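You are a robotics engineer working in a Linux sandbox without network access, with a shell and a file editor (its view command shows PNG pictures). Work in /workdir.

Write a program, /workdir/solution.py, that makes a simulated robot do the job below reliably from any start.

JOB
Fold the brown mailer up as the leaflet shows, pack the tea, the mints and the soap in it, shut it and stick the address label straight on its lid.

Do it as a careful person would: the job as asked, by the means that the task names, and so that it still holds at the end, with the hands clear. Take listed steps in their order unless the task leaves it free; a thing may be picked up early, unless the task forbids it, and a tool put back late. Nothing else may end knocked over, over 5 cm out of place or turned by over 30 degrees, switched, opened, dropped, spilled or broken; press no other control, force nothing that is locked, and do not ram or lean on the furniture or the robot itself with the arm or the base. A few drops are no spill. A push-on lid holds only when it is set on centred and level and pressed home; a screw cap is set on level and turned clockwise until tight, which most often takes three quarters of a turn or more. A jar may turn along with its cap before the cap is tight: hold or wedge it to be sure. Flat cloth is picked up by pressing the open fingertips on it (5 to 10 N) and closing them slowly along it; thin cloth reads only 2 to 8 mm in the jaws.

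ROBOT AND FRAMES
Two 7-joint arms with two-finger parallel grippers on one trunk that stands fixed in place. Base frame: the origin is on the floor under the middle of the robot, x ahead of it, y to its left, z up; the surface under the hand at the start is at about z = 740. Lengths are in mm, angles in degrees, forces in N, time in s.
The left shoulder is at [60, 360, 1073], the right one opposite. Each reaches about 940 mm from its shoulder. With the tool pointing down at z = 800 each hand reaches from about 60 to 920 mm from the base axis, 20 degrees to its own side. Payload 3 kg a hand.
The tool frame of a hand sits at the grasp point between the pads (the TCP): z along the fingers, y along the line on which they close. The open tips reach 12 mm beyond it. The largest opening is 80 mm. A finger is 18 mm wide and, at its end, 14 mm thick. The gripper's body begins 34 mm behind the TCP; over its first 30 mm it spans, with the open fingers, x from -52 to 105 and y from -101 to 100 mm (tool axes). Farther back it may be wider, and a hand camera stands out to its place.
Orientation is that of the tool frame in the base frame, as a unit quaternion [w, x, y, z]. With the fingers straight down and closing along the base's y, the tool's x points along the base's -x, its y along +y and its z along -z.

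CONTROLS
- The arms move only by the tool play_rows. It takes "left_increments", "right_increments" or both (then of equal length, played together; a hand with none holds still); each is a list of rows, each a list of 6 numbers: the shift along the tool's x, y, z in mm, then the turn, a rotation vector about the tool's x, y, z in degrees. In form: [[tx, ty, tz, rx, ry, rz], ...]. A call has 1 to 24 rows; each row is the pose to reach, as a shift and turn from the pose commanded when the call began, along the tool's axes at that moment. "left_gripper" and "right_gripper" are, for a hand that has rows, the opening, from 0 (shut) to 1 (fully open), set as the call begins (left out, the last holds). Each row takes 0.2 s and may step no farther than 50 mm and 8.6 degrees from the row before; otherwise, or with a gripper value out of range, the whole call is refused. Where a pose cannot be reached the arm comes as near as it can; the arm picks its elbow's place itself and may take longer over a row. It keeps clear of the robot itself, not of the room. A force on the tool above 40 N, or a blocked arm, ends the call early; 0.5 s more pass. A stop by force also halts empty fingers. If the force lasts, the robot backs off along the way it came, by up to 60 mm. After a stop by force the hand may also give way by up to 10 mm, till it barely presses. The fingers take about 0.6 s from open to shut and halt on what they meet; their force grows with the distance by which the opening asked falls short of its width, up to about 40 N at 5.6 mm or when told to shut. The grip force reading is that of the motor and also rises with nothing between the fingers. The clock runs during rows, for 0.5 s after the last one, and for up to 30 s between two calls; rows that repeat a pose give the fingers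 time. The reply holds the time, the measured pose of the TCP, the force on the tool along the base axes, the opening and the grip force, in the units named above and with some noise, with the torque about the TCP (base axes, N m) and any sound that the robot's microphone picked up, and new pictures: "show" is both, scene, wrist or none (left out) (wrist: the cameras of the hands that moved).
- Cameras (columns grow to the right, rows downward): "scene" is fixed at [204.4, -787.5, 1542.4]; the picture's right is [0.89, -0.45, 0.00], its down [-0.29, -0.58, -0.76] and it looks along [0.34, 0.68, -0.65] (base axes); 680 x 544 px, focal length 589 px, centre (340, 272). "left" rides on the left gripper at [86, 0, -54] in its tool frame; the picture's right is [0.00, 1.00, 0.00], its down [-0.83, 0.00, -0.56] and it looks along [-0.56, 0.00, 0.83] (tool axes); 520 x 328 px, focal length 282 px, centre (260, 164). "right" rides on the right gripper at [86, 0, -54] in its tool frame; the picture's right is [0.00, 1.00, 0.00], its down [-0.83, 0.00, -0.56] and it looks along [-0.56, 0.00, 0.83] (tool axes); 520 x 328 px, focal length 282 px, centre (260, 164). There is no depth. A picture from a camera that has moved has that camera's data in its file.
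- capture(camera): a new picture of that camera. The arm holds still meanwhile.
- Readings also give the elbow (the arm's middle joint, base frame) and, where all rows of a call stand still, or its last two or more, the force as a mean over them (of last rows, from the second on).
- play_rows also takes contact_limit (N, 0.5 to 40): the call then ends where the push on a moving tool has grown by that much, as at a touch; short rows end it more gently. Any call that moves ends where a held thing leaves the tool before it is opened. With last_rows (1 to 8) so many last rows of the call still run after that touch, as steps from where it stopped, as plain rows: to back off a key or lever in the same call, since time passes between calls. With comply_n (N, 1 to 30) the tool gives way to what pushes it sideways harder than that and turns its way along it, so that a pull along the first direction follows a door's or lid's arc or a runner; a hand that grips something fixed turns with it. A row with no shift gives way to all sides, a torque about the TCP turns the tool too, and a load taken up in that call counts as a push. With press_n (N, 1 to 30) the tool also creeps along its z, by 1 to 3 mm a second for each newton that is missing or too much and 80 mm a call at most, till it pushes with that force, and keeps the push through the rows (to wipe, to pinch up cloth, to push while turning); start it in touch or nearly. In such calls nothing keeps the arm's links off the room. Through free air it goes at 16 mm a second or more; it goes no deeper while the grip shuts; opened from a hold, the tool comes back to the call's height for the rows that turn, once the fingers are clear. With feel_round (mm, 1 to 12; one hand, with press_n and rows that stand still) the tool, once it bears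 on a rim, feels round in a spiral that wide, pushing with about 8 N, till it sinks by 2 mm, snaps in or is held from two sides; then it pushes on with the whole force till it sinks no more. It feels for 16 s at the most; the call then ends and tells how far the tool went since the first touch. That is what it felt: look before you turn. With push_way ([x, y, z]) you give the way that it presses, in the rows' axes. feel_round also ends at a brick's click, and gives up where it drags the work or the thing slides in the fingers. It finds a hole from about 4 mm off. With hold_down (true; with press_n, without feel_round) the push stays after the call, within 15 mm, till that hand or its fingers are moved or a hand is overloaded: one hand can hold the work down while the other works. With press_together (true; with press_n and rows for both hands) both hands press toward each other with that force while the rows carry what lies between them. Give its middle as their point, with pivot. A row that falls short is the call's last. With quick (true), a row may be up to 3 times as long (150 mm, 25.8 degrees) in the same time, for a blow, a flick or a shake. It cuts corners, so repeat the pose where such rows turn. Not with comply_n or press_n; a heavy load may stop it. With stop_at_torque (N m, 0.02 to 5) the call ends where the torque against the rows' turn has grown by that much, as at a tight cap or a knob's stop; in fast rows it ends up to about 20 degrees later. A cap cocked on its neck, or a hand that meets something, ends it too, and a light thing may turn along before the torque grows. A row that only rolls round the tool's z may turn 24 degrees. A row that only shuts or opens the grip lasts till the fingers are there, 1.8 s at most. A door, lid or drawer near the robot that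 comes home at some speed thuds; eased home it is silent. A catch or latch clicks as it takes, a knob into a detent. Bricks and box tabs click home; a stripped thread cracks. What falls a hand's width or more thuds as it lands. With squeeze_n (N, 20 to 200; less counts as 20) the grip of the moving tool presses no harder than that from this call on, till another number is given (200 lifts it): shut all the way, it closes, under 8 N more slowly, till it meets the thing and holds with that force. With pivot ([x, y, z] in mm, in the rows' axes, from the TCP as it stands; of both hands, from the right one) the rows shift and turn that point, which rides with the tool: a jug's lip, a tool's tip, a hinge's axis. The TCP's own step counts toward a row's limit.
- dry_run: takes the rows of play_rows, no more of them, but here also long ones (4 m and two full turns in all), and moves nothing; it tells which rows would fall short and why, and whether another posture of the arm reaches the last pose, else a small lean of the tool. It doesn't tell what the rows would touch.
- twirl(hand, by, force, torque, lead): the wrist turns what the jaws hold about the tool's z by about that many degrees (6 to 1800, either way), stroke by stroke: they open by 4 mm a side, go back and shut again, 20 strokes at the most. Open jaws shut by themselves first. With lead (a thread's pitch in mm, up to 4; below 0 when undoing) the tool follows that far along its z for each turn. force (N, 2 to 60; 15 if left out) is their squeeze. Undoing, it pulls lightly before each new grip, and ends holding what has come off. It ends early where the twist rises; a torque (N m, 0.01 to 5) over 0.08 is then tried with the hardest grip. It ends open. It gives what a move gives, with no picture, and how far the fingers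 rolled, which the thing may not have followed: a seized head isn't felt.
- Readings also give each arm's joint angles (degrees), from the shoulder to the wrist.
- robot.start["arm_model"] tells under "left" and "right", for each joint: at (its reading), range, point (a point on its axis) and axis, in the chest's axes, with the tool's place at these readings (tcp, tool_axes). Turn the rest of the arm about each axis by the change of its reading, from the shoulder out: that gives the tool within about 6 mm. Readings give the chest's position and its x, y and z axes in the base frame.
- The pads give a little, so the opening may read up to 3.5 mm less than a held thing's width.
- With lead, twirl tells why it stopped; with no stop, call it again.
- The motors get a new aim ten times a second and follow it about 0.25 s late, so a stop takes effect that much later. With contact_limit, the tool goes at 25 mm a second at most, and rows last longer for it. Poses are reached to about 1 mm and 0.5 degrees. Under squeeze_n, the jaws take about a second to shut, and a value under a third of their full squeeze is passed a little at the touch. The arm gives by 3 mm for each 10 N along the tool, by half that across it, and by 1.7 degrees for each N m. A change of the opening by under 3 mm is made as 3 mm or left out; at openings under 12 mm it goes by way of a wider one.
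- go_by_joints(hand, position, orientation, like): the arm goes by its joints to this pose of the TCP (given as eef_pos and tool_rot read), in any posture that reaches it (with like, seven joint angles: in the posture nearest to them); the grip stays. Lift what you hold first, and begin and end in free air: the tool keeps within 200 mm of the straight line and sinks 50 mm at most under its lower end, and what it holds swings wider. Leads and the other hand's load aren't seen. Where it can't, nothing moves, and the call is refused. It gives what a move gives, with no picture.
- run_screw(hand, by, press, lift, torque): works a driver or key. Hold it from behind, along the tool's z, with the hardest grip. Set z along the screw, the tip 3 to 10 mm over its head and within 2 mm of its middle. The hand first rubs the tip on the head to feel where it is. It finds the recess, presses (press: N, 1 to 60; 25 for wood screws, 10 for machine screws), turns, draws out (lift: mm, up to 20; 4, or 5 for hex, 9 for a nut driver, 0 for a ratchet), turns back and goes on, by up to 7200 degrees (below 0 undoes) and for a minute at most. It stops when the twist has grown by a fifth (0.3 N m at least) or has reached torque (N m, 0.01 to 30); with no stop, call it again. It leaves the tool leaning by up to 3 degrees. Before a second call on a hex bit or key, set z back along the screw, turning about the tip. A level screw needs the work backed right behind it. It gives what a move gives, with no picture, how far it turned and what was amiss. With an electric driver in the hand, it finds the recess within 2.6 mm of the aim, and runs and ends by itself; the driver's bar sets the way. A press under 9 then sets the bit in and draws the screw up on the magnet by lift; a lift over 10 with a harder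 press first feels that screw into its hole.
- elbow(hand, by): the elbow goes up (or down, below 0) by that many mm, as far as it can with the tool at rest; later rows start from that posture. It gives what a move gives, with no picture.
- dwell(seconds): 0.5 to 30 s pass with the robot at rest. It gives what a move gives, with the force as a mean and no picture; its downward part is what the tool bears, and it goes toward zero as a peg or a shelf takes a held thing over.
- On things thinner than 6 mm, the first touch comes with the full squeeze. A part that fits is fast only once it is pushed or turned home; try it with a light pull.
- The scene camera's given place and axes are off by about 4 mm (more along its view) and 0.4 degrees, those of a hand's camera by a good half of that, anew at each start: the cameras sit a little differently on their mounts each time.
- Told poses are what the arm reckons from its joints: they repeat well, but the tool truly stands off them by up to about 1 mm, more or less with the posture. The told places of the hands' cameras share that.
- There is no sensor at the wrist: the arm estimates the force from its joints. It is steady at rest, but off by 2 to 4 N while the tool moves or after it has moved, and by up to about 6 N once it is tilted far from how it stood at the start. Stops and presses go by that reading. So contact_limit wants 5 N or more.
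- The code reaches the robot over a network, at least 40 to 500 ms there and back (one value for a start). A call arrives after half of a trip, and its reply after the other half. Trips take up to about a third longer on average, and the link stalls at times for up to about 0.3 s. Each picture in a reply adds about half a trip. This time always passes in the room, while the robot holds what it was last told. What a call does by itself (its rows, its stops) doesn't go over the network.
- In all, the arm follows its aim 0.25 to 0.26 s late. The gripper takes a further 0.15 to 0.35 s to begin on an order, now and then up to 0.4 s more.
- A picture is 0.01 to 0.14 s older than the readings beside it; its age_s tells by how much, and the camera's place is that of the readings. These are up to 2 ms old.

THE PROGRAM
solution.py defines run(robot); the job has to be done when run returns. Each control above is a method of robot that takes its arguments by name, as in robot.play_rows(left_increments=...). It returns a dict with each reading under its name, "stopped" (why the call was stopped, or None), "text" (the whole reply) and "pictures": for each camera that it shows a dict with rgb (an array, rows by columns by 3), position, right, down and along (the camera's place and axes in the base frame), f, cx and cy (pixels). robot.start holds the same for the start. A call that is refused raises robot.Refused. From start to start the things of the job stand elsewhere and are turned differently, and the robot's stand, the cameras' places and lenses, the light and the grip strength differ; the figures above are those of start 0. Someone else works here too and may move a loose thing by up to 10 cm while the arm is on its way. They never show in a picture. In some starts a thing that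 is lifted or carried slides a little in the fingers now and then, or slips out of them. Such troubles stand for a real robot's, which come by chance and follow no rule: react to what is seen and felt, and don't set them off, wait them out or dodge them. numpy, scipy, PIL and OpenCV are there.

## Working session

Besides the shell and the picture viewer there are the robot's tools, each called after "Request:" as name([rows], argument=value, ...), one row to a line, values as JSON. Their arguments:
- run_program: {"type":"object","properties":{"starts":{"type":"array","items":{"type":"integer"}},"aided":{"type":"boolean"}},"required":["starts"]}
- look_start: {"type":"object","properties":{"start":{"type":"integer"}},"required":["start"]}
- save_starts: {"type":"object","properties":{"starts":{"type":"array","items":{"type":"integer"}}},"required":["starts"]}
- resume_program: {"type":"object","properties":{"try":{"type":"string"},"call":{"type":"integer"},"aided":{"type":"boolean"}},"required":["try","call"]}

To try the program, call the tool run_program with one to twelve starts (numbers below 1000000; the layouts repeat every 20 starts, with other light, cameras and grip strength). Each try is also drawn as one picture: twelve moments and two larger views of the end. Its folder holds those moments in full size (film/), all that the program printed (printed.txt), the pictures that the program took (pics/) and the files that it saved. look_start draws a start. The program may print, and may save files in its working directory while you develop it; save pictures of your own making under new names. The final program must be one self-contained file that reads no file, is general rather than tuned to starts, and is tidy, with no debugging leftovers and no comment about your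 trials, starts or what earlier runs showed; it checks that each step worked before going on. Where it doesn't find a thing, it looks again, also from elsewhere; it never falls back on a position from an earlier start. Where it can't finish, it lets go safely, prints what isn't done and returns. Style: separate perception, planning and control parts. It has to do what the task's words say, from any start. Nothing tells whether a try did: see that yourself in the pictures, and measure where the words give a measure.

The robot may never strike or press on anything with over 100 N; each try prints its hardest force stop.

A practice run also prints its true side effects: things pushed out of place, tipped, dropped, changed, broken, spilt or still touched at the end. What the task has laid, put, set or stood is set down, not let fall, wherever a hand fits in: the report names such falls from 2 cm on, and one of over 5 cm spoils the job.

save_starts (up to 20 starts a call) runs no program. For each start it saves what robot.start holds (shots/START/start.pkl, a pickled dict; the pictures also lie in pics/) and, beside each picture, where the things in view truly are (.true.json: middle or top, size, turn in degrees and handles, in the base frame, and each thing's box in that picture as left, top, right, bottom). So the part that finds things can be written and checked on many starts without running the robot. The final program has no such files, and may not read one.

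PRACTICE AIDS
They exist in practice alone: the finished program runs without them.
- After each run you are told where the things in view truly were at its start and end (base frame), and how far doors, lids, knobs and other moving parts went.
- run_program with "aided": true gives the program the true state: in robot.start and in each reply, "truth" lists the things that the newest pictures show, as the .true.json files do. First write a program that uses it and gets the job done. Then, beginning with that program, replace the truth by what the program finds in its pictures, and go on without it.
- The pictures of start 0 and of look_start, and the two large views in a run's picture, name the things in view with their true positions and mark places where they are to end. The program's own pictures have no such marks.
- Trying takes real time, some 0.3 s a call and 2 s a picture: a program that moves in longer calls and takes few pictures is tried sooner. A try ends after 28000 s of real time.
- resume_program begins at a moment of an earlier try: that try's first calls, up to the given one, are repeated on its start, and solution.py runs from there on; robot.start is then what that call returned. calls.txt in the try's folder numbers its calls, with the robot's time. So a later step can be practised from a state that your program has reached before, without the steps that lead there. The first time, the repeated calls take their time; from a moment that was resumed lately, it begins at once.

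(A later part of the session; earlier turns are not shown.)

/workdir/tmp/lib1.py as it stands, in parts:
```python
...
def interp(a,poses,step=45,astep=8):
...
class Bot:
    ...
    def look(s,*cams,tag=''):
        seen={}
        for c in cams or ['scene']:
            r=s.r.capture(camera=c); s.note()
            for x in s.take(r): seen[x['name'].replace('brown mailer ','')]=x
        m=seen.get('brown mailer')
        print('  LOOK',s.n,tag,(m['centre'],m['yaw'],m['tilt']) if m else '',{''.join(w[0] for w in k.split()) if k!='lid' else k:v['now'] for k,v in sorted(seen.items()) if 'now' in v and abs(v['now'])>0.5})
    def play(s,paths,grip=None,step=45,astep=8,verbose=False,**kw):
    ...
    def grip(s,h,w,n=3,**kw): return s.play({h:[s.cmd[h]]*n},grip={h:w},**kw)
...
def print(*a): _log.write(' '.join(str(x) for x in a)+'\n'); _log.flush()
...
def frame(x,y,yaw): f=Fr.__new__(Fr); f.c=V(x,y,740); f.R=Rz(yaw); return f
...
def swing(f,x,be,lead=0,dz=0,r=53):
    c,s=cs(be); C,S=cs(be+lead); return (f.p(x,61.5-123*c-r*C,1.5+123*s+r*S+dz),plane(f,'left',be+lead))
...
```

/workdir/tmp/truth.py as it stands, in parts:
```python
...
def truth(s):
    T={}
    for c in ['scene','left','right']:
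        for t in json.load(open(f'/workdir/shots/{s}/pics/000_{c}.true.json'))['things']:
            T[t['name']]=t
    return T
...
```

Request:
resume_program(try="034_start9", call=55, aided=true)

```text
start 9: the program ran to its end; ended at 90 s after 6 calls; force stops 0; side effects: none; picture: runs/035_start9/film.png
truly, at the start (base frame, mm): brown mailer middle [424.0, -83.0, 741.0], turned -100.0 degrees; tea middle [649.0, 225.0, 750.0], turned 138.0 degrees; brown mailer inside top [428.0, -83.0, 743.0], turned -100.0 degrees; mints middle [349.0, 289.0, 749.0], turned -126.0 degrees; soap middle [568.0, 356.0, 750.0], turned -34.0 degrees; address label middle [539.0, -387.0, 815.0], turned -125.0 degrees; brown mailer left inner wall middle [460.0, 121.0, 741.0], turned to 0.0 degrees (shut 90.0, open 0.0); brown mailer left wall top middle [453.0, 87.0, 741.0], turned to 0.0 degrees (shut 90.0, open 0.0); brown mailer left outer wall middle [447.0, 51.0, 741.0], turned to 0.0 degrees (shut 90.0, open 0.0); brown mailer left back ear middle [537.0, 27.0, 741.0], turned to 0.0 degrees (shut 90.0, open 0.0); brown mailer right lid wing middle [588.0, -229.0, 741.0], turned to 0.0 degrees (shut 90.0, open 0.0); brown mailer left front ear middle [354.0, 59.0, 741.0], turned to -0.0 degrees (shut 90.0, open 0.0); brown mailer lid middle [607.0, -115.0, 741.0], turned to -0.0 degrees (shut 90.0, open 0.0); brown mailer tuck flap middle [695.0, -130.0, 741.0], turned to -0.0 degrees (shut 90.0, open 0.0); label feeder middle [573.0, -411.0, 777.0], turned -125.0 degrees; brown mailer right back ear middle [493.0, -224.0, 741.0], turned to 0.0 degrees (shut 90.0, open 0.0)
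truly, at the end (base frame, mm): brown mailer middle [429.0, -47.0, 824.0], turned -89.0 degrees; tea middle [649.0, 225.0, 750.0], turned 138.0 degrees; brown mailer inside top [429.0, -47.0, 820.0], turned -89.0 degrees; soap middle [568.0, 356.0, 750.0], turned -34.0 degrees; address label middle [539.0, -387.0, 815.0], turned -125.0 degrees; brown mailer left front ear middle [462.0, 82.0, 910.0], turned to 0.0 degrees (shut 90.0, open 0.0); brown mailer front wall middle [465.0, -46.0, 911.0], turned to 0.7 degrees (shut 90.0, open 0.0); brown mailer left outer wall middle [426.0, 89.0, 824.0], turned to -0.5 degrees (shut 90.0, open 0.0); brown mailer right front ear middle [467.0, -173.0, 910.0], turned to 0.0 degrees (shut 90.0, open 0.0); brown mailer back wall middle [436.0, -46.0, 754.0], turned to 89.0 degrees (shut 90.0, open 0.0); brown mailer left lid wing middle [524.0, 72.0, 742.0], turned to 0.2 degrees (shut 90.0, open 0.0); brown mailer lid middle [525.0, -45.0, 741.0], turned to 23.3 degrees (shut 90.0, open 0.0); brown mailer right outer wall middle [431.0, -183.0, 824.0], turned to -0.4 degrees (shut 90.0, open 0.0); brown mailer right wall top middle [432.0, -218.0, 824.0], turned to 0.0 degrees (shut 90.0, open 0.0); brown mailer tuck flap middle [614.0, -43.0, 742.0], turned to 0.2 degrees (shut 90.0, open 0.0); brown mailer right back ear middle [437.0, -174.0, 755.0], turned to 0.1 degrees (shut 90.0, open 0.0)
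truly, parts that move: brown mailer left inner wall turns from 90 (shut) to 0 (open) degrees: 0 at the start, 0 to 0 on the way, -0 at the end; brown mailer left wall top turns from 90 (shut) to 0 (open) degrees: 0 at the start, 0 to 0 on the way, 0 at the end; brown mailer left outer wall turns from 90 (shut) to 0 (open) degrees: 0 at the start, -1.1 to 0 on the way, -0.5 at the end; brown mailer left back ear turns from 90 (shut) to 0 (open) degrees: 0 at the start, -10.9 to 0.6 on the way, 0.6 at the end; brown mailer right lid wing turns from 90 (shut) to 0 (open) degrees: 0 at the start, 0 to 0.1 on the way, 0.1 at the end; brown mailer left front ear turns from 90 (shut) to 0 (open) degrees: -0 at the start, -0 to -0 on the way, 0 at the end; brown mailer lid turns from 90 (shut) to 0 (open) degrees: -0 at the start, -0 to 56.3 on the way, 23.3 at the end; brown mailer tuck flap turns from 90 (shut) to 0 (open) degrees: -0 at the start, -0 to 0.5 on the way, 0.2 at the end
```

```bash
cd /workdir; cat runs/035*/log.txt | cut -c1-260 | head -8
```

```text
  LOOK 57 lifted ([429.0, -47.0, 824.0], -89.0, 112) {'bw': 89.0, 'fw': 0.7, 'lbe': 0.6}
  LOOK 61 later ([429.0, -47.0, 824.0], -89.0, 112) {'bw': 89.0, 'fw': 0.7, 'lbe': 0.6, 'lid': 23.3}
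brown mailer {'name': 'brown mailer', 'centre': [429.0, -47.0, 824.0], 'size': [206.0, 123.0, 3.0], 'yaw': -89.0, 'tilt': 112, 'foot_top_z': [767.0, 881.0]}
tea {'name': 'tea', 'centre': [649.0, 225.0, 750.0], 'size': [72.0, 46.0, 21.0], 'yaw': 138.0, 'tilt': 0, 'foot_top_z': [740.0, 761.0]}
inside {'name': 'brown mailer inside', 'top': [429.0, -47.0, 820.0], 'size': [162.0, 96.0], 'yaw': -89.0}
mints {'name': 'mints', 'centre': [349.0, 289.0, 749.0], 'size': [62.0, 42.0, 18.0], 'yaw': -126.0, 'tilt': 0, 'foot_top_z': [740.0, 758.0]}
address label {'name': 'address label', 'centre': [539.0, -387.0, 815.0], 'size': [62.0, 85.0, 0.0], 'yaw': -125.0, 'tilt': 0, 'foot_top_z': [814.0, 816.0]}
left front ear {'name': 'brown mailer left front ear', 'centre': [462.0, 82.0, 910.0], 'handles': [[460.0, 104.0, 906.0]], 'moves': 'turns', 'axis': [-0.39, -0.01, -0.92], 'pivot': [463.0, 54.0, 912.0], 'now': 0.0, 'shut_open': [90.0, 0.0]}
```

View /workdir/runs/035_start9/film.png

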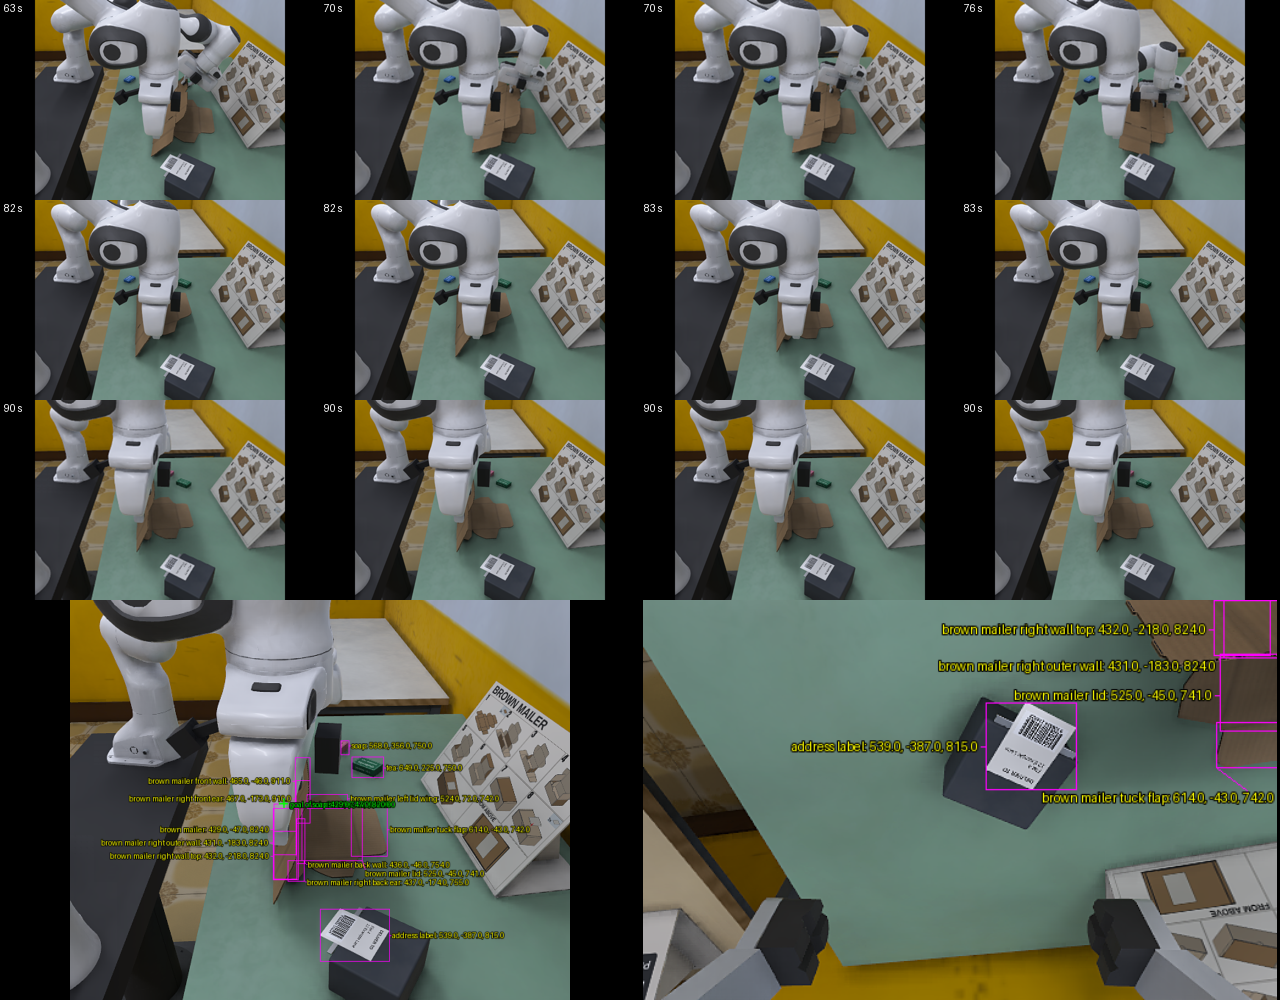

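```bash
cd /workdir
for r in 029 030; do sed -n '/^def run/,$p' runs/$r*/solution.py; cut -c1-200 runs/$r*/log.txt; done
```

```text
def run(robot):
    b=Bot(robot); f=Fr.__new__(Fr); f.c=V(427,-83.5,740); f.R=Rz(-100)
    def ori(roll): return padpose(f,(0,0,0),180,(0,1),roll=roll)[1]
    def pin(be,ps,r=53,dz=0):
        c,s=cs(be); C,S=cs(ps); return (f.p(-25,61.5-123*c-r*C,1.5+123*s+r*S+dz),ori(90-ps))
    b.play({'left':[pin(be,np.interp(be,[0,55],[80,55])) for be in np.arange(50,19,-5)]},verbose=True); b.look(tag='20')
    b.play({'left':[pin(be,np.interp(be,[0,55],[80,55])) for be in np.arange(16,-1,-4)]},verbose=True); b.look(tag='0')
    b.play({'left':[pin(0,a,dz=-3) for a in np.arange(85,106,5)]},verbose=True); b.look(tag='105')
    b.play({'left':[pin(0,a,dz=-3) for a in np.arange(110,126,5)]},verbose=True); b.look(tag='125')
    print(b.last['text'])
   #28 left p=[361.2 -46.5 834.2] err=[ 0.2 -0.   0.5] rerr=[-0.1 -0.4 -0.2] F=[0.7, -3.0, 2.7] w=2.9 g=30.6
  LOOK 29 20 ([432.0, -84.0, 763.0], -100.0, 20) {'bw': 21.6, 'fw': 48.7, 'low': 0.8, 'row': 0.8}
   #30 left p=[361.9 -46.7 793.9] err=[ 0.2 -0.1  0.2] rerr=[-0.  -0.3 -0.2] F=[-0.5, -2.2, 1.7] w=2.9 g=30.6
  LOOK 31 0 ([429.0, -83.0, 742.0], -100.0, 0) {'bw': 21.4, 'fw': 78.3, 'low': 0.7, 'row': 0.7}
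   #32 left p=[385.6 -51.6 793. ] err=[ 1.3 -1.   3.3] rerr=[-0.1 -0.5 -0.1] F=[0.0, -2.3, 5.8] w=2.9 g=30.4
  LOOK 33 105 ([429.0, -84.0, 741.0], -100.0, 0) {'bw': 21.2, 'fw': 104.0}
   #34 left p=[402.4 -54.1 785. ] err=[ 1.7 -0.6  3.1] rerr=[-0.1 -0.2 -0.3] F=[-0.1, 0.3, 10.4] w=2.9 g=30.9
  LOOK 35 125 ([429.0, -83.0, 741.0], -100.0, 0) {'bw': 21.1, 'fw': 124.9}
time: 46.9
left_eef_pos: [402.4, -54.1, 785.0]
left_tool_rot: [-0.229, 0.733, 0.612, -0.192]
left_wrist_force: [-0.1, 0.3, 10.4]
left_torque: [0.0, -0.17, -0.09]
left_grip_width: 2.9
left_grip_force: 30.9
left_joint angles: [26.5, 41.6, 19.6, 104.8, 6.7, 64.8, -59.9]
left_elbow: [286.9, 214.9, 1258.0]
right_eef_pos: [472.9, -396.6, 989.8]
right_tool_rot: [0.0, 0.087, 0.996, 0.0]
right_wrist_force: [-0.4, -1.8, -0.8]
right_torque: [0.13, 0.1, -0.12]
right_grip_width: 80.0
right_grip_force: 0.0
right_joint angles: [-2.1, -16.4, -3.0, 149.6, -1.1, 46.8, 5.8]
right_elbow: [49.9, -363.9, 1399.0]
left joints allow a turn about the tool's z of: [190.0, -200.0]
chest position: [-0.0, 0.1, 1072.8]
chest axes: [[1.0, 0.0, 0.0001], [0.0, 1.0, 0.0], [-0.0001, 0.0, 1.0]]
def run(robot):
    b=Bot(robot); f=frame(429,-83,-100)
    def pin(ps,r=53,dz=0): C,S=cs(ps); return (f.p(-25,-61.5-r*C,1.5+r*S+dz),plane(f,'left',ps))
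    def te(a,r,roll): c,s=cs(a); return padpose(f,(40,61.5+r*c+1.5*s,r*s+1.5-1.5*c),0,(0,-1),roll=roll,w=44)
    def tp(a,r=231,dz=0): c,s=cs(a); return (f.p(40,61.5+r*c,r*s+1.5+dz),plane(f,'right',180-a))
    b.play({'left':[pin(a,dz=-3) for a in np.arange(120,79,-5)]},verbose=True); b.look(tag='80')
    b.play({'right':[(te(24,275,25)[0]+V(0,0,80),te(24,275,25)[1]),te(16,275,25),te(18,232,25)]},grip={'right':44},verbose=True)
    b.play({'right':[te(a,232,25) for a in np.arange(20,36,3)]+[te(a,np.interp(a,[35,60],[232,220]),25) for a in np.arange(38,61,3)]},verbose=True); b.look(tag='60')
    b.play({'right':[tp(65)]}); b.grip('right',0,n=5,verbose=True); b.look(tag='pinched')
    b.play({'right':[tp(a,dz=-3) for a in np.arange(67,76,4)]},verbose=True)
    b.grip('left',50,n=5); b.play({'left':[(f.p(-25,-100,130),None),(f.p(-300,-50,200),None)]},verbose=True); b.look(tag='left gone')
    b.play({'right':[tp(a,dz=-3) for a in np.arange(80,121,4)]},verbose=True); b.look(tag='120')
    b.play({'right':[tp(a,dz=-3) for a in np.arange(124,149,4)]},verbose=True); b.look(tag='148')
    b.play({'right':[tp(a,dz=-3) for a in np.arange(144,89,-4)]},verbose=True); b.look(tag='92')
    b.play({'right':[tp(90,dz=30)]},verbose=True); b.look(tag='air')
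   #36 left p=[364.9 -46.8 793.7] err=[ 1.2 -0.7  3. ] rerr=[-0.3 -0.6  0.1] F=[2.2, -1.3, 10.1] w=2.9 g=30.6
  LOOK 37 80 ([432.0, -82.0, 741.0], -100.0, 0) {'bw': 20.9, 'fw': 78.8}
   #38 right p=[ 686.  -169.2  831.9] err=[ 0.2 -0.3 -0.2] rerr=[0.1 0.2 0.1] F=[-0.9, -1.0, -1.9] w=43.9 g=0.1
   #39 right p=[ 581.2 -150.9  949.9] err=[ 0.  -0.5 -0.2] rerr=[-0.1  0.1 -0. ] F=[0.0, -1.7, -1.3] w=44.1 g=0.4
  LOOK 40 60 ([431.0, -82.0, 747.0], -100.0, 5) {'bw': 47.6, 'fw': 83.7, 'low': 0.9, 'lid': 7.7, 'row': 0.8, 'tf': 3.2}
   #42 right p=[ 578.6 -150.2  951.1] err=[-0.2 -0.2  0.2] rerr=[ 0.2 -0.  -0.1] F=[1.2, -1.6, -0.9] w=2.9 g=31.4
  LOOK 43 pinched ([430.0, -82.0, 751.0], -100.0, 9) {'bw': 48.4, 'fw': 88.2, 'low': 1.9, 'lid': 7.5, 'row': 1.9}
   #44 right p=[ 541.3 -143.8  961.5] err=[-0.2 -0.3 -0.1] rerr=[ 0.3 -0.   0.1] F=[0.8, -0.7, 1.5] w=2.9 g=30.7
   #46 left p=[431.5 221.7 939.6] err=[-0.4  0.6 -0.4] rerr=[-0.1  0.2 -0.2] F=[0.6, -2.3, 0.4] w=50.2 g=0.0
  LOOK 47 left gone ([405.0, -79.0, 754.0], -100.0, 11) {'bw': 48.9, 'lid': 7.6, 'tf': 6.3}
   #48 right p=[ 368.4 -112.5  940.2] err=[-0.5  0.5  1.6] rerr=[ 0.2  0.  -0.1] F=[-1.9, 1.1, 5.5] w=2.9 g=30.6
  LOOK 49 120 ([371.0, -71.0, 742.0], -100.0, 0) {'bw': 83.7, 'fw': 62.5, 'lid': 31.2, 'tf': 5.0}
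   #50 right p=[288.4 -99.1 861.6] err=[-1.3 -0.   0.7] rerr=[ 0.1 -0.5  0.3] F=[0.5, -1.8, 2.8] w=2.9 g=31.3
  LOOK 51 148 ([371.0, -72.0, 741.0], -100.0, 0) {'bw': 90.7, 'fw': 62.3, 'lid': 69.6, 'tf': -10.8}
   #52 right p=[ 474.  -132.   969.7] err=[-0.7 -0.3  0.3] rerr=[-0.2 -0.1  0. ] F=[-1.3, 1.4, -0.4] w=2.9 g=31.1
  LOOK 53 92 ([390.0, -77.0, 754.0], -100.0, 11) {'bw': 47.3, 'lid': 32.9, 'tf': 1.3}
   #54 right p=[ 481.8 -133.3 1002.6] err=[-0.8 -0.2  0.1] rerr=[-0.2  0.   0.1] F=[-0.9, 0.0, -2.9] w=2.9 g=31.3
  LOOK 55 air ([408.0, -82.0, 768.0], -100.0, 24) {'bw': 40.7, 'low': 0.7, 'lid': 26.1, 'tf': -1.1}
```

```bash
cd /workdir
cat dev/geo.py; cat dev/fake.py; cat dev/kin.py; cat tmp/lay.py
```

```text
import numpy as np, math, cv2
from scipy.spatial import ConvexHull
from scipy.spatial.transform import Rotation as Rot
from kin import *
def _R(ax,d): return Rot.from_rotvec(np.array(ax,float)*d,degrees=True).as_matrix()
def boxv(x,y,z): return np.array([[a,b,c] for a in x for b in y for c in z],float)
class Convex:
    def __init__(s,name,v,sp=6):
        s.name=name; s.v=np.array(v,float); H=ConvexHull(s.v); s.eq=np.unique(H.equations.round(5),axis=0); s.tri=H.simplices; s.n=H.equations[:,:3]
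        pts=[]
        for t in s.tri:
            a,b,c=s.v[t]; n=max(1,int(np.ceil(max(np.linalg.norm(b-a),np.linalg.norm(c-a),np.linalg.norm(c-b))/sp)))
            pts+=[a+(b-a)*i/n+(c-a)*j/n for i in range(n+1) for j in range(n+1-i)]
        pts=np.array(pts); _,i=np.unique((pts/(sp*0.6)).round(),axis=0,return_index=True); s.pts=np.vstack([s.v,pts[i]])
    def sdf(s,P): return (P@s.eq[:,:3].T+s.eq[:,3]).max(1)
cyl=lambda r,z0,z1,n=12:[[r*math.cos(2*math.pi*i/n),r*math.sin(2*math.pi*i/n),z] for i in range(n) for z in(z0,z1)]
BODY=[Convex('body',np.vstack([boxv((-17,17),(-92,92),(-34,)),boxv((-21,21),(-102,102),(-44,)),boxv((-24,24),(-100,100),(-100,)),boxv((-32,32),(-30,30),(-100,))]),8),
      Convex('lamp',boxv((-52,-20),(-18,18),(-44,-82))),
      Convex('cam',boxv((-12,12),(-13,13),(-12,12))@_R((0,1,0),-34).T+(90,0,-63)),
      Convex('bracket',np.vstack([boxv((25,),(-5,5),(-98,-88)),boxv((82,),(-5,5),(-77,-67))])),
      Convex('link7',cyl(46,-100,-165),12),
      Convex('cable',boxv((-8,8),(-104,104),(-100,-122)),10)]
def _fing(sg): return [Convex('tip',boxv((-8.8,8.8),(0,sg*14.2),(-5,12.2)),2.5),
     Convex('shank',np.vstack([boxv((-8.8,8.8),(sg*8,sg*14.5),(-5,)),boxv((-10.5,10.5),(sg*12,sg*26),(-22,-34))]),4)]
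FING={1:_fing(1),-1:_fing(-1)}
def hand(p,R,w):
    out=[(c,np.array(p,float),R) for c in BODY]
    for sg in(1,-1): out+=[(c,p+R@[0,sg*w/2,0],R) for c in FING[sg]]
    return out
def capsules(h,r):
    F=frames('right',r); mir=np.array([1,1 if h=='right' else -1,1]); P=lambda i,*v:(F[i-1]@[*v,1])[:3]*mir
    return [('l1',P(1,0,0,-333),P(1,0,0,-50),62),('l2',P(2,0,0,-60),P(2,0,0,60),62),('l3',P(3,0,0,-220),P(3,0,0,-70),62),('l4',P(4,0,0,-60),P(4,0,0,60),62),
      ('l5a',P(5,0,0,-310),P(5,0,0,-210),60),('l5b',P(5,0,80,-200),P(5,0,85,-40),30),('l5c',P(5,0,75,0),P(5,0,76,0),52),('l6',P(6,0,0,-70),P(6,0,0,10),52),('l7',P(7,0,0,-45),P(7,0,0,60),46),('l7b',P(7,35,35,82),P(7,45,45,82),26)]
def segd(a,b,c,d):
    t=np.linspace(0,1,12)[:,None]; return ptseg(a+(b-a)*t,c,d).min()
def ptseg(P,c,d):
    u=d-c; t=np.clip((P-c)@u/max(u@u,1e-9),0,1); return np.linalg.norm(P-c-t[:,None]*u,axis=1)
def world(part): c,p,R=part; return c.pts@R.T+p
def gap(A,B):
    best=(1e9,'','')
    for a in A:
        Pa=None
        for b in B:
            ca=a[0].v.mean(0); cb=b[0].v.mean(0)
            lb=np.linalg.norm(a[2]@ca+a[1]-b[2]@cb-b[1])-np.linalg.norm(a[0].v-ca,axis=1).max()-np.linalg.norm(b[0].v-cb,axis=1).max()
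            if lb>best[0]: continue
            if Pa is None: Pa=world(a)
            d=min(b[0].sdf((Pa-b[1])@b[2]).min(),a[0].sdf((world(b)-a[1])@a[2]).min())
            if d<best[0]: best=(d,a[0].name,b[0].name)
    return (round(float(best[0]),1),)+best[1:]
def armgap(rl,rr,wl=80,wr=80):
    CL,CR=capsules('left',rl),capsules('right',rr); FL,FR=frames('left',rl)[7],frames('right',rr)[7]
    HL,HR=hand(FL[:3,3],FL[:3,:3],wl),hand(FR[:3,3],FR[:3,:3],wr)
    o=[gap(HL,HR)]
    o+=[(segd(a[1],a[2],b[1],b[2])-a[3]-b[3],a[0],b[0]) for a in CL[2:] for b in CR[2:]]
    for H,C,f in((HL,CR,1),(HR,CL,-1)):
        for x in H:
            P=world(x)
            o+=[(ptseg(P,c[1],c[2]).min()-c[3],)+(x[0].name,c[0])[::f] for c in C[4:]]
    m=min(o); return (round(float(m[0]),1),)+m[1:]
def lowest(H,skip=('tip',)): return min((round(float((c.v@R.T+p)[:,2].min()-740),1),c.name) for c,p,R in H if c.name not in skip)
# ---- blank
def prism(name,poly): return Convex(name,[[x,y,z] for x,y in poly for z in(-1.5,1.5)],4)
def rectp(x0,x1,y0,y1): return [(x0,y0),(x1,y0),(x1,y1),(x0,y1)]
PAN={'base':(None,None,None,rectp(-103,103,-61.5,61.5)),
 'fw':('base',(0,-61.5),(-1,0),rectp(-101,101,-126.7,-61.5)),'bw':('base',(0,61.5),(1,0),rectp(-101,101,61.5,126.6)),
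 'lid':('bw',(0,126.6),(1,0),rectp(-93,93,126.6,246)),'tf':('lid',(0,246.1),(1,0),[(-87.3,246),(87.3,246),(87.3,285),(82,298),(68,304),(-68,304),(-82,298),(-87.3,285)])}
for k,sg in(('r',1),('l',-1)):
    m=lambda P,sy=1:[(sg*x,sy*y) for x,y in P]; ax=(0,-sg)
    ear=[(101,65),(154,65),(157.5,68.5),(157.5,109),(133,123),(101,125)]
    PAN[k+'fe']=('fw',(sg*99.9,0),ax,m(ear,-1)); PAN[k+'be']=('bw',(sg*99.9,0),ax,m(ear))
    PAN[k+'ow']=('base',(sg*103.2,0),ax,m(rectp(103.2,168.3,-63,63))); PAN[k+'wt']=(k+'ow',(sg*168.3,0),ax,m(rectp(168.3,175,-59.3,59.3)))
    PAN[k+'iw']=(k+'wt',(sg*175,0),ax,m([(175,-59),(238.3,-56.3),(238.3,56.3),(175,59)]))
    PAN[k+'lw']=('lid',(sg*92,0),ax,m([(93,129.5),(100,129.5),(112,135),(125,146),(137,161),(148,179),(148,220),(93,239)]))
PC={k:prism(k,v[3]) for k,v in PAN.items()}
def blank(c,yaw,ang,skip=()):
    T={'base':(np.array([c[0],c[1],741.5]),_R((0,0,1),yaw))}
    for k,(par,piv,ax,_) in PAN.items():
        if par is None: continue
        p,R=T[par]; Q=_R((*ax,0),ang.get(k,0)); v=np.array([*piv,0.]); T[k]=(p+R@(v-Q@v),R@Q)
    return [(PC[k],*T[k]) for k in PAN if k not in skip]
def render(groups,caps=(),views=((200,25),),centre=(450,0,790),scale=1.5,size=(640,480)):
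    ims=[]
    for az,el in views:
        d=-np.array([math.cos(math.radians(el))*math.cos(math.radians(az)),math.cos(math.radians(el))*math.sin(math.radians(az)),math.sin(math.radians(el))])
        rt=np.array([-math.sin(math.radians(az)),math.cos(math.radians(az)),0]); dn=np.cross(d,rt); M=np.array([rt,dn,d])
        im=np.full((size[1],size[0],3),235,np.uint8); zb=np.full(size[::-1],1e9)
        def tri(v,col):
            q=(v-centre)@M.T; u=q[:,:2]*scale+np.array(size)/2
            x0,y0=np.maximum(np.floor(u.min(0)).astype(int),0); x1,y1=np.minimum(np.ceil(u.max(0)).astype(int)+1,size)
            if x0>=x1 or y0>=y1: return
            A=np.column_stack([u,np.ones(3)])
            if abs(np.linalg.det(A))<1e-6: return
            X,Y=np.meshgrid(np.arange(x0,x1),np.arange(y0,y1)); B=np.stack([X,Y,X*0+1],-1)@np.linalg.inv(A)
            z=B@q[:,2]; m=(B.min(-1)>=-1e-6)&(z<zb[y0:y1,x0:x1]); zb[y0:y1,x0:x1][m]=z[m]; im[y0:y1,x0:x1][m]=col
        L=-d+0.5*rt-0.8*dn; L/=np.linalg.norm(L)
        for parts,col in groups:
            for c,p,R in parts:
                for t,n in zip(c.tri,c.n):
                    if (R@n)@d<0: tri(c.v[t]@R.T+p,np.array(col)*(0.6+0.4*((R@n)@L)))
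        for (nm,a,b,r),col in caps:
            sp=np.array([[math.cos(e)*math.cos(t),math.cos(e)*math.sin(t),math.sin(e)] for e in np.linspace(-1.3,1.3,5) for t in np.linspace(0,6.28,9)[:-1]])*r
            v=np.vstack([a+sp,b+sp]); H=ConvexHull(v)
            for t,n in zip(H.simplices,H.equations[:,:3]):
                if n@d<0: tri(v[t],np.array(col)*(0.6+0.4*(n@L)))
        e=(np.abs(np.diff(zb,axis=0,prepend=zb[:1]))>6)|(np.abs(np.diff(zb,axis=1,prepend=zb[:,:1]))>6); im[e]=im[e]//3
        ims.append(im)
    return np.hstack(ims)
"""Kinematic stand-in for the robot: checks reach and clearances of a program offline."""
import sys,pickle; sys.path+=['/workdir/dev','/workdir/tmp']
from geo import *
def R2q(R): x,y,z,w=Rot.from_matrix(R).as_quat(); return [w,x,y,z]
class Fake:
    Refused=Exception
    def __init__(s,start=None,joints=None,quiet=False):
        st=pickle.load(open(f'/workdir/shots/{start}/start.pkl','rb'))
        s.j={h:np.array(joints[h] if joints else st[h+'_joint angles']) for h in('left','right')}; s.w={'left':80,'right':80}; s.n=0; s.hist=[]; s.bad=[]; s.quiet=quiet
        s.start=s.reply()
        from truth import truth
        s.start['truth']=list(truth(start).values())
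    def reply(s):
        r={'stopped':None,'text':'','time':0,'pictures':{}}
        for h in s.j:
            F=frames(h,s.j[h])[7]; r.update({h+'_eef_pos':F[:3,3].round(1).tolist(),h+'_tool_rot':R2q(F[:3,:3]),h+'_wrist_force':[0,0,0],h+'_torque':[0,0,0],h+'_grip_width':s.w[h],h+'_grip_force':0,h+'_joint angles':s.j[h].round(1).tolist()})
        return r
    def go_by_joints(s,hand,position,orientation,like=None):
        s.n+=1; w,x,y,z=orientation; s.j[hand],ep,ea=ik(hand,s.j[hand] if like is None else like,np.array(position),Rot.from_quat([x,y,z,w]).as_matrix(),it=200); return s.reply()
    def capture(s,camera): s.n+=1; return {'truth':[],'pictures':{}}
    def dwell(s,seconds): s.n+=1; return s.reply()
    def play_rows(s,**a):
        s.n+=1; H=[h for h in s.j if h+'_increments' in a]; F0={h:frames(h,s.j[h])[7] for h in H}; worst=(1e9,); low=(1e9,); short=0
        for h in H:
            if h+'_gripper' in a: s.w[h]=a[h+'_gripper']*80
        N=len(a[H[0]+'_increments'])
        for i in range(N):
            for h in H:
                row=np.array(a[h+'_increments'][i]); p=F0[h][:3,3]+F0[h][:3,:3]@row[:3]; R=F0[h][:3,:3]@Rot.from_rotvec(row[3:],degrees=True).as_matrix()
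                s.j[h],ep,ea=ik(h,s.j[h],p,R); short=max(short,ep,ea); low=min(low,lowest(hand(p,R,s.w[h]))+(h,))
            if i%3==2 or i==N-1: worst=min(worst,armgap(s.j['left'],s.j['right'],s.w['left'],s.w['right']))
        s.hist.append(({h:s.j[h].copy() for h in s.j},dict(s.w)))
        marg={h:np.minimum(s.j[h]-LO,HI-s.j[h]) for h in H}
        if worst[0]<25 or low[0]<4 or short>0.5 or min(m.min() for m in marg.values())<4:
            s.bad.append((min(worst[0],low[0]*4,-short*10 if short>0.5 else 99,min(m.min() for m in marg.values())*4),f'[call {s.n}] gap {worst} low {low} short {short:.1f} '+str({h[0]:s.j[h].round().astype(int).tolist() for h in H})))
        return s.reply()
    def show(s,k,c,yaw,ang,out='/workdir/tmp/a.png',**kw):
        j,w=s.hist[k]; G=[(blank(c,yaw,ang),(200,150,90))]; C=[]
        for h,col in(('left',(120,160,255)),('right',(255,130,130))):
            F=frames(h,j[h])[7]; G.append((hand(F[:3,3],F[:3,:3],w[h]),col)); C+=[(x,col) for x in capsules(h,j[h])[4:]]
        cv2.imwrite(out,render(G,C,centre=(c[0],c[1],830),**kw)[...,::-1])
if __name__=='__main__':
    import importlib.util,io,contextlib
    sp=importlib.util.spec_from_file_location('sol','/workdir/solution.py'); m=importlib.util.module_from_spec(sp); sp.loader.exec_module(m)
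    f=Fake(int(sys.argv[1]))
    if getattr(m,'RESUME',None):
        f.n=m.RESUME[0]
        for h in f.j:
            p,R=map(np.array,m.RESUME[1][h]); j=m.RESUME[2][h] if len(m.RESUME)>2 else f.j[h]; f.j[h]=ik(h,np.array(j),p,R,it=300)[0]
        f.start=dict(f.reply(),truth=f.start['truth'])
    with contextlib.redirect_stdout(io.StringIO()): m.run(f)
    print('calls',f.n,'flagged',len(f.bad)); [print(t) for _,t in sorted(f.bad)[:4]]
    if len(sys.argv)>2: exec(sys.argv[2])
import numpy as np, math
from scipy.spatial.transform import Rotation as Rot
DH=[(0,333,0),(0,0,-90),(0,316,90),(82.5,0,90),(-82.5,384,-90),(0,0,90),(88,0,90)]
SIGN={'right':np.array([1,1,1,-1,1,-1,1.]),'left':np.array([-1,1,-1,-1,-1,-1,-1.])}
OFF={'right':np.array([0,0,0,0,0,180,45.]),'left':np.array([0,0,0,0,0,180,-45.])}
BASE={'right':np.array([60,-360,740.]),'left':np.array([60,360,740.])}
LO=np.array([-164,-99,-164,6,-164,-33,-209.]); HI=np.array([164,99,164,174,164,179,119.])
def _rz(d):
    c,s=math.cos(math.radians(d)),math.sin(math.radians(d)); return np.array([[c,-s,0],[s,c,0],[0,0,1.]])
MOUNT={'right':_rz(-45+180),'left':_rz(45+180)}
def frames(h,r):
    q=np.radians(SIGN[h]*r+OFF[h]); T=np.eye(4); T[:3,3]=BASE[h]; out=[]
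    for (a,d,al),t in zip(DH,q):
        ca,sa=math.cos(math.radians(al)),math.sin(math.radians(al)); c,s=math.cos(t),math.sin(t)
        T=T@np.array([[c,-s,0,a],[s*ca,c*ca,-sa,-sa*d],[s*sa,c*sa,ca,ca*d],[0,0,0,1]]); out.append(T)
    E=np.eye(4); E[:3,:3]=MOUNT[h]; E[2,3]=207
    out.append(T@E); return np.array(out)
def jac(h,F):
    z=F[:7,:3,2]*SIGN[h][:,None]; p=F[:7,:3,3]
    return np.vstack([np.cross(z,F[7,:3,3]-p).T/1000,z.T])
def ik(h,r,p,R,it=30,W=None,null=None):
    r=np.array(r,float); W=np.ones(7) if W is None else W
    for i in range(it):
        F=frames(h,r); e=np.r_[(p-F[7,:3,3])/1000,Rot.from_matrix(R@F[7,:3,:3].T).as_rotvec()]
        if np.linalg.norm(e)<1e-5: break
        J=jac(h,F); w=W.copy()
        for k in range(2):
            dq=np.degrees((w[:,None]*J.T)@np.linalg.solve(J@(w[:,None]*J.T)+1e-5*np.eye(6),e))
            hit=((r+dq>HI)|(r+dq<LO))&(w>1e-6)
            if not hit.any(): break
            w[hit]=1e-9
        r=np.clip(r+dq*min(1,10/max(1e-9,np.abs(dq).max())),LO,HI)
    F=frames(h,r)
    return r,np.linalg.norm(p-F[7,:3,3]),np.degrees(np.linalg.norm(Rot.from_matrix(R@F[7,:3,:3].T).as_rotvec()))
def track(h,r,poses,**k):
    out=[]
    for p,R in poses:
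        r,ep,ea=ik(h,r,p,R,**k); out.append((r,ep,ea))
    return out
def family(h,p,R,seeds=None):
    """postures along the self-motion, from seeds with the elbow swung out and in"""
    out=[]
    for j1,j2,j3 in [(10,10,0),(-20,20,30),(-50,40,55),(-70,65,70),(45,20,-35),(80,40,-65),(100,65,-80)]:
        for j5,j6 in ((0,60),(70,50),(-70,50)):
            for j7 in (-130,-45,40):
                r,ep,ea=ik(h,[j1,j2,j3,125,j5,j6,j7],p,R,it=60)
                if ep<0.5 and ea<0.3 and all(np.abs(r-o).max()>12 for o in out): out.append(r)
    return out
def rate(h,r,poses):
    js=[r]
    for p,R in poses:
        r,ep,ea=ik(h,r,p,R,it=12)
        if max(ep,ea)>0.5: return None
        js.append(r)
    js=np.array(js); return np.minimum(js-LO,HI-js).min(),np.abs(np.diff(js,axis=0)).max(),js
import sys; sys.path+=['/workdir/dev','/workdir/tmp']
from geo import *; from truth import truth
from rect import load,rect
ims=[]
for s in range(20):
    T=truth(s); S=0.3
    pic=load(f'shots/{s}/pics/000_scene.png')
    im=rect(pic,(0,0),-90,(-650,650),(50,1050),740,S).copy()
    uv=lambda p:(int((650-p[1])*S),int((1050-p[0])*S))
    m=T['brown mailer']
    for c,p,R in blank(m['centre'],m['yaw'],{}):
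        P=(c.v@R.T+p)[::2]; cv2.polylines(im,[np.array([uv(q) for q in P])],True,(255,255,0),1)
    for n,t in T.items():
        if n.startswith('brown') or 'goal' in n: continue
        a=np.radians(t['yaw']); R=np.array([[np.cos(a),-np.sin(a)],[np.sin(a),np.cos(a)]])
        P=np.array([[1,1],[1,-1],[-1,-1],[-1,1]])*np.array(t['size'][:2])/2@R.T+t['centre'][:2]
        cv2.polylines(im,[np.array([uv(q) for q in P])],True,(255,0,0),1)
    for x in range(200,1000,200):
        for y in range(-600,601,200): cv2.circle(im,uv((x,y)),1,(0,0,255),-1)
    cv2.putText(im,str(s),(3,16),0,0.6,(255,0,255),2); ims.append(im)
cv2.imwrite('tmp/a.png',np.vstack([np.hstack(ims[i:i+4]) for i in range(0,20,4)])[...,::-1])
print(list(T))
```

```bash
cd /workdir; python tmp/lay.py; cat tmp/truth.py tmp/rect.py; python - <<'E'
import sys; sys.path+=['dev','tmp']
from truth import truth
for s in range(20):
    T=truth(s)
    print(s,' '.join(f"{n.split()[-1][:6]}({t['centre'][0]:.0f},{t['centre'][1]:.0f},{t['yaw']:.0f})" for n,t in sorted(T.items()) if 'yaw' in t and 'centre' in t))
E
```

```text
['brown mailer', 'tea', 'brown mailer inside', 'mints', 'soap', 'address label', 'brown mailer right lid wing', 'brown mailer right back ear', 'label feeder', 'brown mailer lid', 'brown mailer tuck flap', 'brown mailer back wall', 'brown mailer right inner wall', 'brown mailer left inner wall', 'brown mailer left wall top', 'brown mailer left lid wing']
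import json,pickle,numpy as np
def truth(s):
    T={}
    for c in ['scene','left','right']:
        for t in json.load(open(f'/workdir/shots/{s}/pics/000_{c}.true.json'))['things']:
            T[t['name']]=t
    return T
if __name__=='__main__':
  names=set()
  for s in range(20):
    T=truth(s); names|=set(T)
    st=pickle.load(open(f'/workdir/shots/{s}/start.pkl','rb'))
    m=T['brown mailer']
    fw=T.get('brown mailer front wall')
    ang=None
    if fw: d=np.array(fw['centre'])-m['centre']; ang=round(np.degrees(np.arctan2(d[1],d[0])))
    print(s,'M',m['centre'],m['size'],m['yaw'],'frontdir',ang,'chest',st['chest position'],np.round(st['pictures']['scene']['position']))
    print('     ',*[(n[:5],T[n]['centre'],T[n]['size'],T[n]['yaw']) for n in ['tea','mints','soap','address label'] if n in T])
  print(names)
import numpy as np, json, cv2
from PIL import Image
def load(f):
    d=json.load(open(f[:-4]+'.json')); d['rgb']=np.array(Image.open(f).convert('RGB')); return d
def proj(pic,P):
    d=np.asarray(P,float)-pic['position']; z=d@np.array(pic['along'])
    return np.stack([pic['cx']+pic['f']*(d@np.array(pic['right']))/z,pic['cy']+pic['f']*(d@np.array(pic['down']))/z],-1)
def rect(pic,c,yaw,xr,yr,z,s):
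    a=np.radians(yaw); X,Y=np.meshgrid(np.arange(xr[0],xr[1],1/s),np.arange(yr[1],yr[0],-1/s))
    P=np.stack([c[0]+X*np.cos(a)-Y*np.sin(a),c[1]+X*np.sin(a)+Y*np.cos(a),X*0+z],-1)
    uv=(proj(pic,P)-0.5).astype(np.float32)
    return cv2.remap(pic['rgb'],uv[...,0],uv[...,1],cv2.INTER_CUBIC)
def grid(im,xr,yr,s,st=10,gain=1.6):
    im=np.clip(im*gain,0,255).astype(np.uint8).copy()
    for x in range(int(np.ceil(xr[0]/st))*st,xr[1],st):
        for y in range(int(np.ceil(yr[0]/st))*st,yr[1],st):
            cv2.circle(im,(int((x-xr[0])*s),int((yr[1]-y)*s)),1,(255,0,0) if (x%50==0 or y%50==0) else (0,0,255),-1)
        if x%20==0: cv2.putText(im,str(x),(int((x-xr[0])*s)-10,10),0,0.35,(255,255,0),1)
    for y in range(int(np.ceil(yr[0]/20))*20,yr[1],20): cv2.putText(im,str(y),(0,int((yr[1]-y)*s)+4),0,0.35,(255,255,0),1)
    return im
0 label(738,-449,-69) mailer(570,-114,62) mints(763,155,26) soap(437,246,-169) tea(550,219,-29)
1 label(648,-230,-85) mailer(504,-2,-73) feeder(688,-226,-85) mints(659,310,65) soap(435,302,-126) tea(626,408,169)
2 label(428,-394,-99) mailer(358,-54,-98) feeder(468,-401,-99) leafle(787,-12,-89) mints(364,424,-14) soap(320,245,-113) tea(476,350,134)
3 label(615,-275,-91) mailer(328,75,-96) mints(534,253,-172) soap(303,391,126) tea(454,366,59)
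4 label(464,-291,-110) mailer(549,-10,-137) feeder(502,-305,-110) leafle(954,-15,-91) mints(424,374,11) soap(526,270,-29) tea(660,342,-41)
5 label(556,-341,-93) mailer(470,-62,27) feeder(596,-343,-93) leafle(824,-23,-93) mints(306,231,35) soap(368,364,-58) tea(479,287,126)
6 label(603,-135,-84) mailer(440,175,-117) feeder(644,-131,-84) leafle(887,62,-96) mints(533,468,145) soap(406,450,148) tea(715,427,-110)
7 label(530,-432,-109) mailer(577,-140,-2) feeder(569,-445,-109) mints(443,245,-30) soap(630,344,-92) tea(679,250,70)
8 mailer(438,134,-173) leafle(840,119,-90) mints(323,460,-17) soap(373,314,-35) tea(473,412,-166)
9 label(539,-387,-125) mailer(424,-83,-100) feeder(573,-411,-125) mints(349,289,-126) soap(568,356,-34) tea(649,225,138)
10 label(453,-325,-69) mailer(345,65,-68) leafle(790,157,-100) mints(606,312,-145) soap(491,452,38) tea(357,426,84)
11 label(492,-289,-120) mailer(407,16,-90) mints(336,398,92) soap(454,432,101) tea(563,431,-11)
12 label(503,-346,-124) mailer(325,-59,-81) feeder(536,-369,-124) leafle(832,61,-78) mints(387,187,115) soap(434,363,31) tea(580,210,-77)
13 label(533,-353,-101) mailer(463,-119,-90) feeder(573,-361,-101) leafle(872,-90,-92) mints(550,344,37) soap(492,215,-41) tea(382,261,133)
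14 label(574,-381,-80) mailer(410,-25,-49) feeder(614,-374,-80) leafle(856,-84,-89) mints(601,302,69) soap(342,359,-35) tea(355,259,60)
15 label(482,-384,-110) mailer(521,103,-137) mints(410,459,76) soap(419,317,-8) tea(514,340,-171)
16 label(687,-439,-110) mailer(500,-135,-76) mints(629,216,72) soap(462,319,81) tea(522,210,21)
17 label(467,-412,-104) mailer(558,52,-154) mints(441,345,57) soap(467,258,-15) tea(604,303,-15)
18 label(652,-265,-81) mailer(569,179,-163) feeder(692,-259,-81) mints(520,531,-14) soap(524,423,-47) tea(631,428,-28)
19 label(499,-409,-92) mailer(535,-46,-116) feeder(540,-411,-92) mints(578,339,-113) soap(476,239,70) tea(669,298,-90)
```

View /workdir/tmp/a.png

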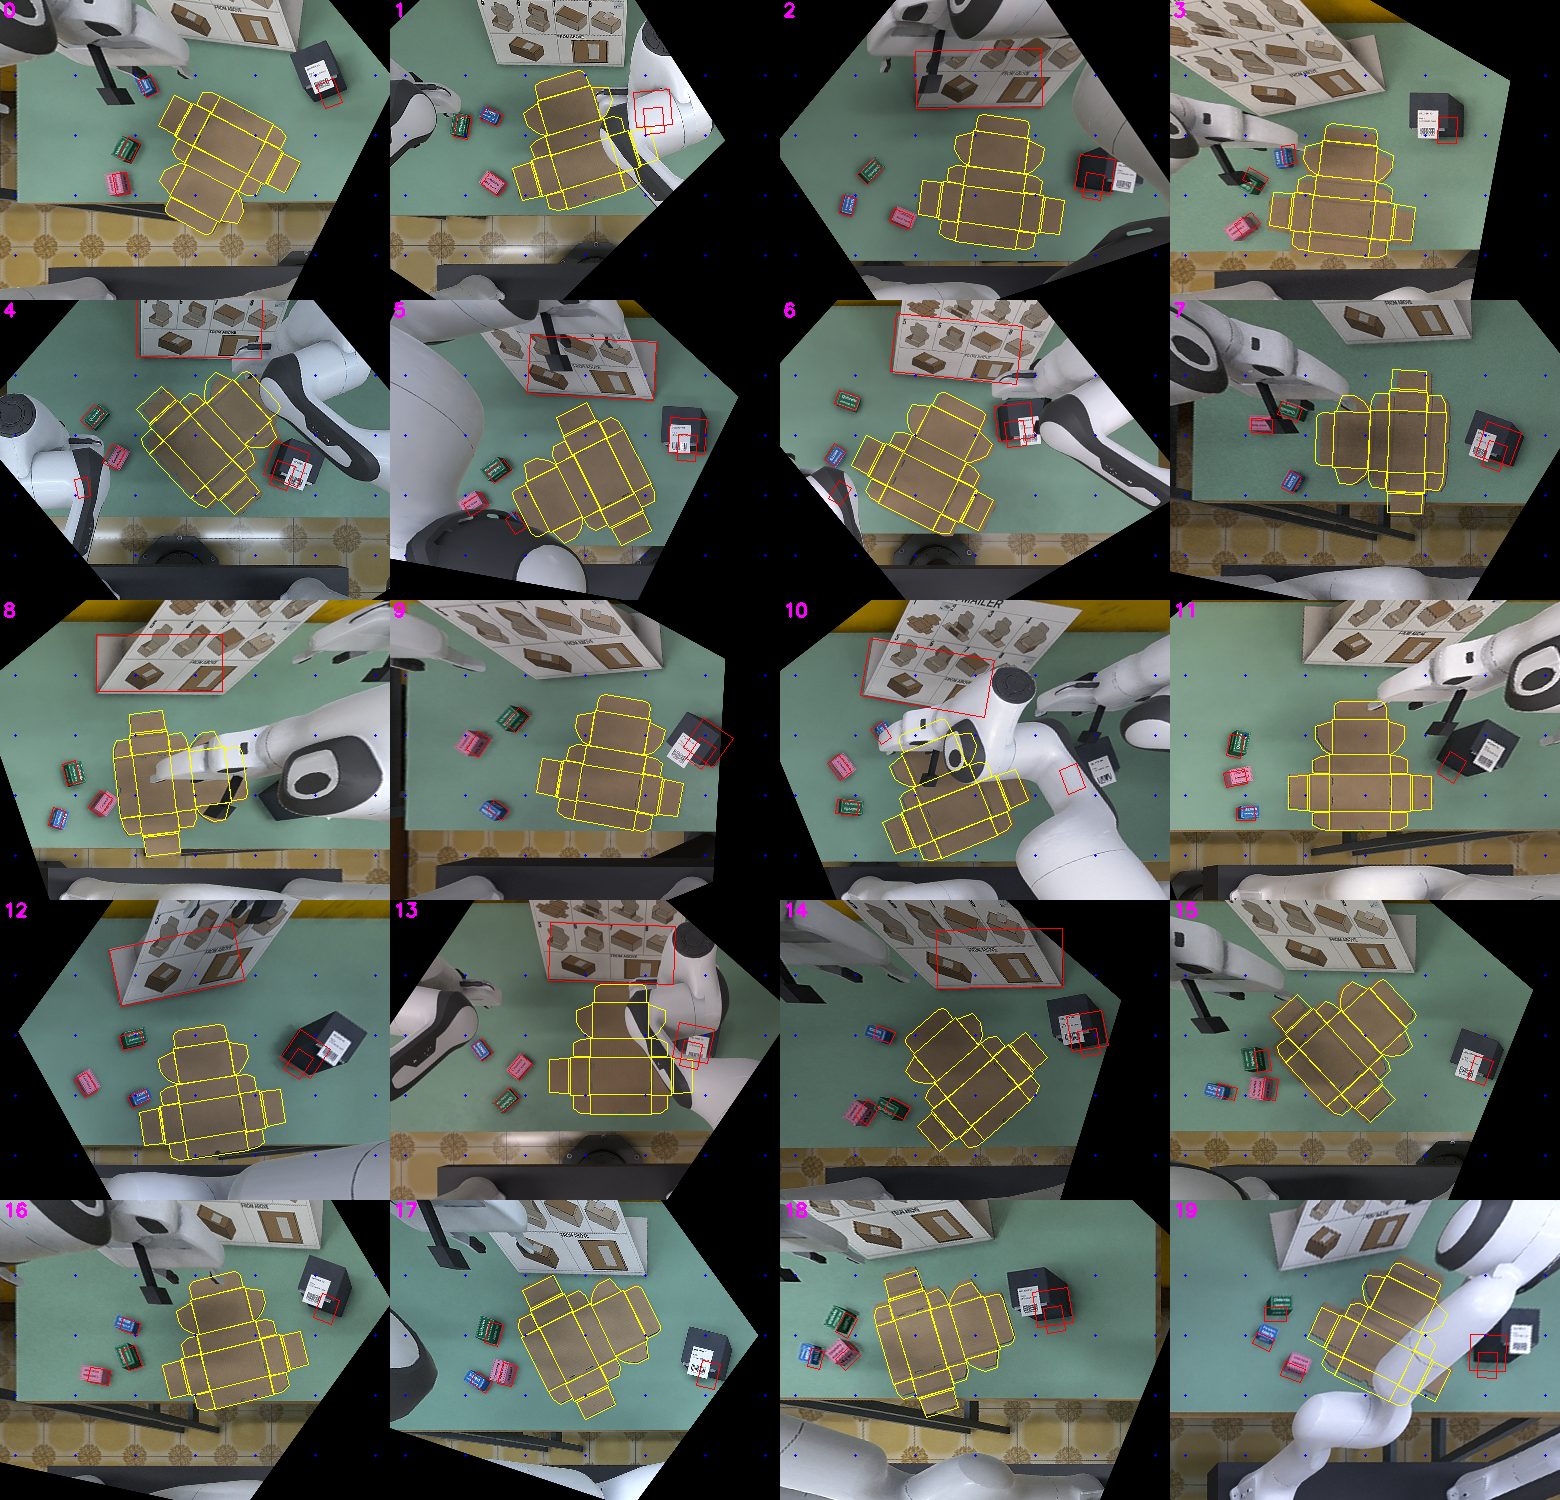

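```bash
cd /workdir; ./mk 032 42 <<'E'
def run(robot):
    b=Bot(robot); f=frame(437.5,-39.5,-99); X=-75
    S=lambda a,ps,dz:swing(f,X,a,ps-a,dz=dz)
    b.play({'left':[S(a,ps,-4) for a,ps in ((132,126),(134,125),(136,124),(138,124),(140,124))]},verbose=True); b.look(tag='140')
    b.play({'left':[S(a,ps,-4) for a,ps in ((142,124),(144,124),(146,124))]},verbose=True); b.look(tag='146')
    b.play({'left':[S(a,min(a,124),-2) for a in range(142,87,-6)]},verbose=True); b.look(tag='88')
    b.play({'left':[S(a,a,-1) for a in range(82,54,-6)]},verbose=True); b.look(tag='58')
    b.play({'left':[S(a,np.interp(a,[0,55],[80,55]),-2) for a in list(range(50,4,-5))+[2,0]]},verbose=True); b.look(tag='0')
    b.play({'left':[S(0,a,-3) for a in range(85,129,5)]+[S(0,128,-3)]},verbose=True); b.look(tag='128')
    b.play({'left':[S(0,a,-1) for a in range(123,77,-5)]},verbose=True); b.look(tag='78')
    b.grip('left',20,n=5); b.look(tag='open')
E
python dev/fake.py 9
```

```text
calls 58 flagged 0
```

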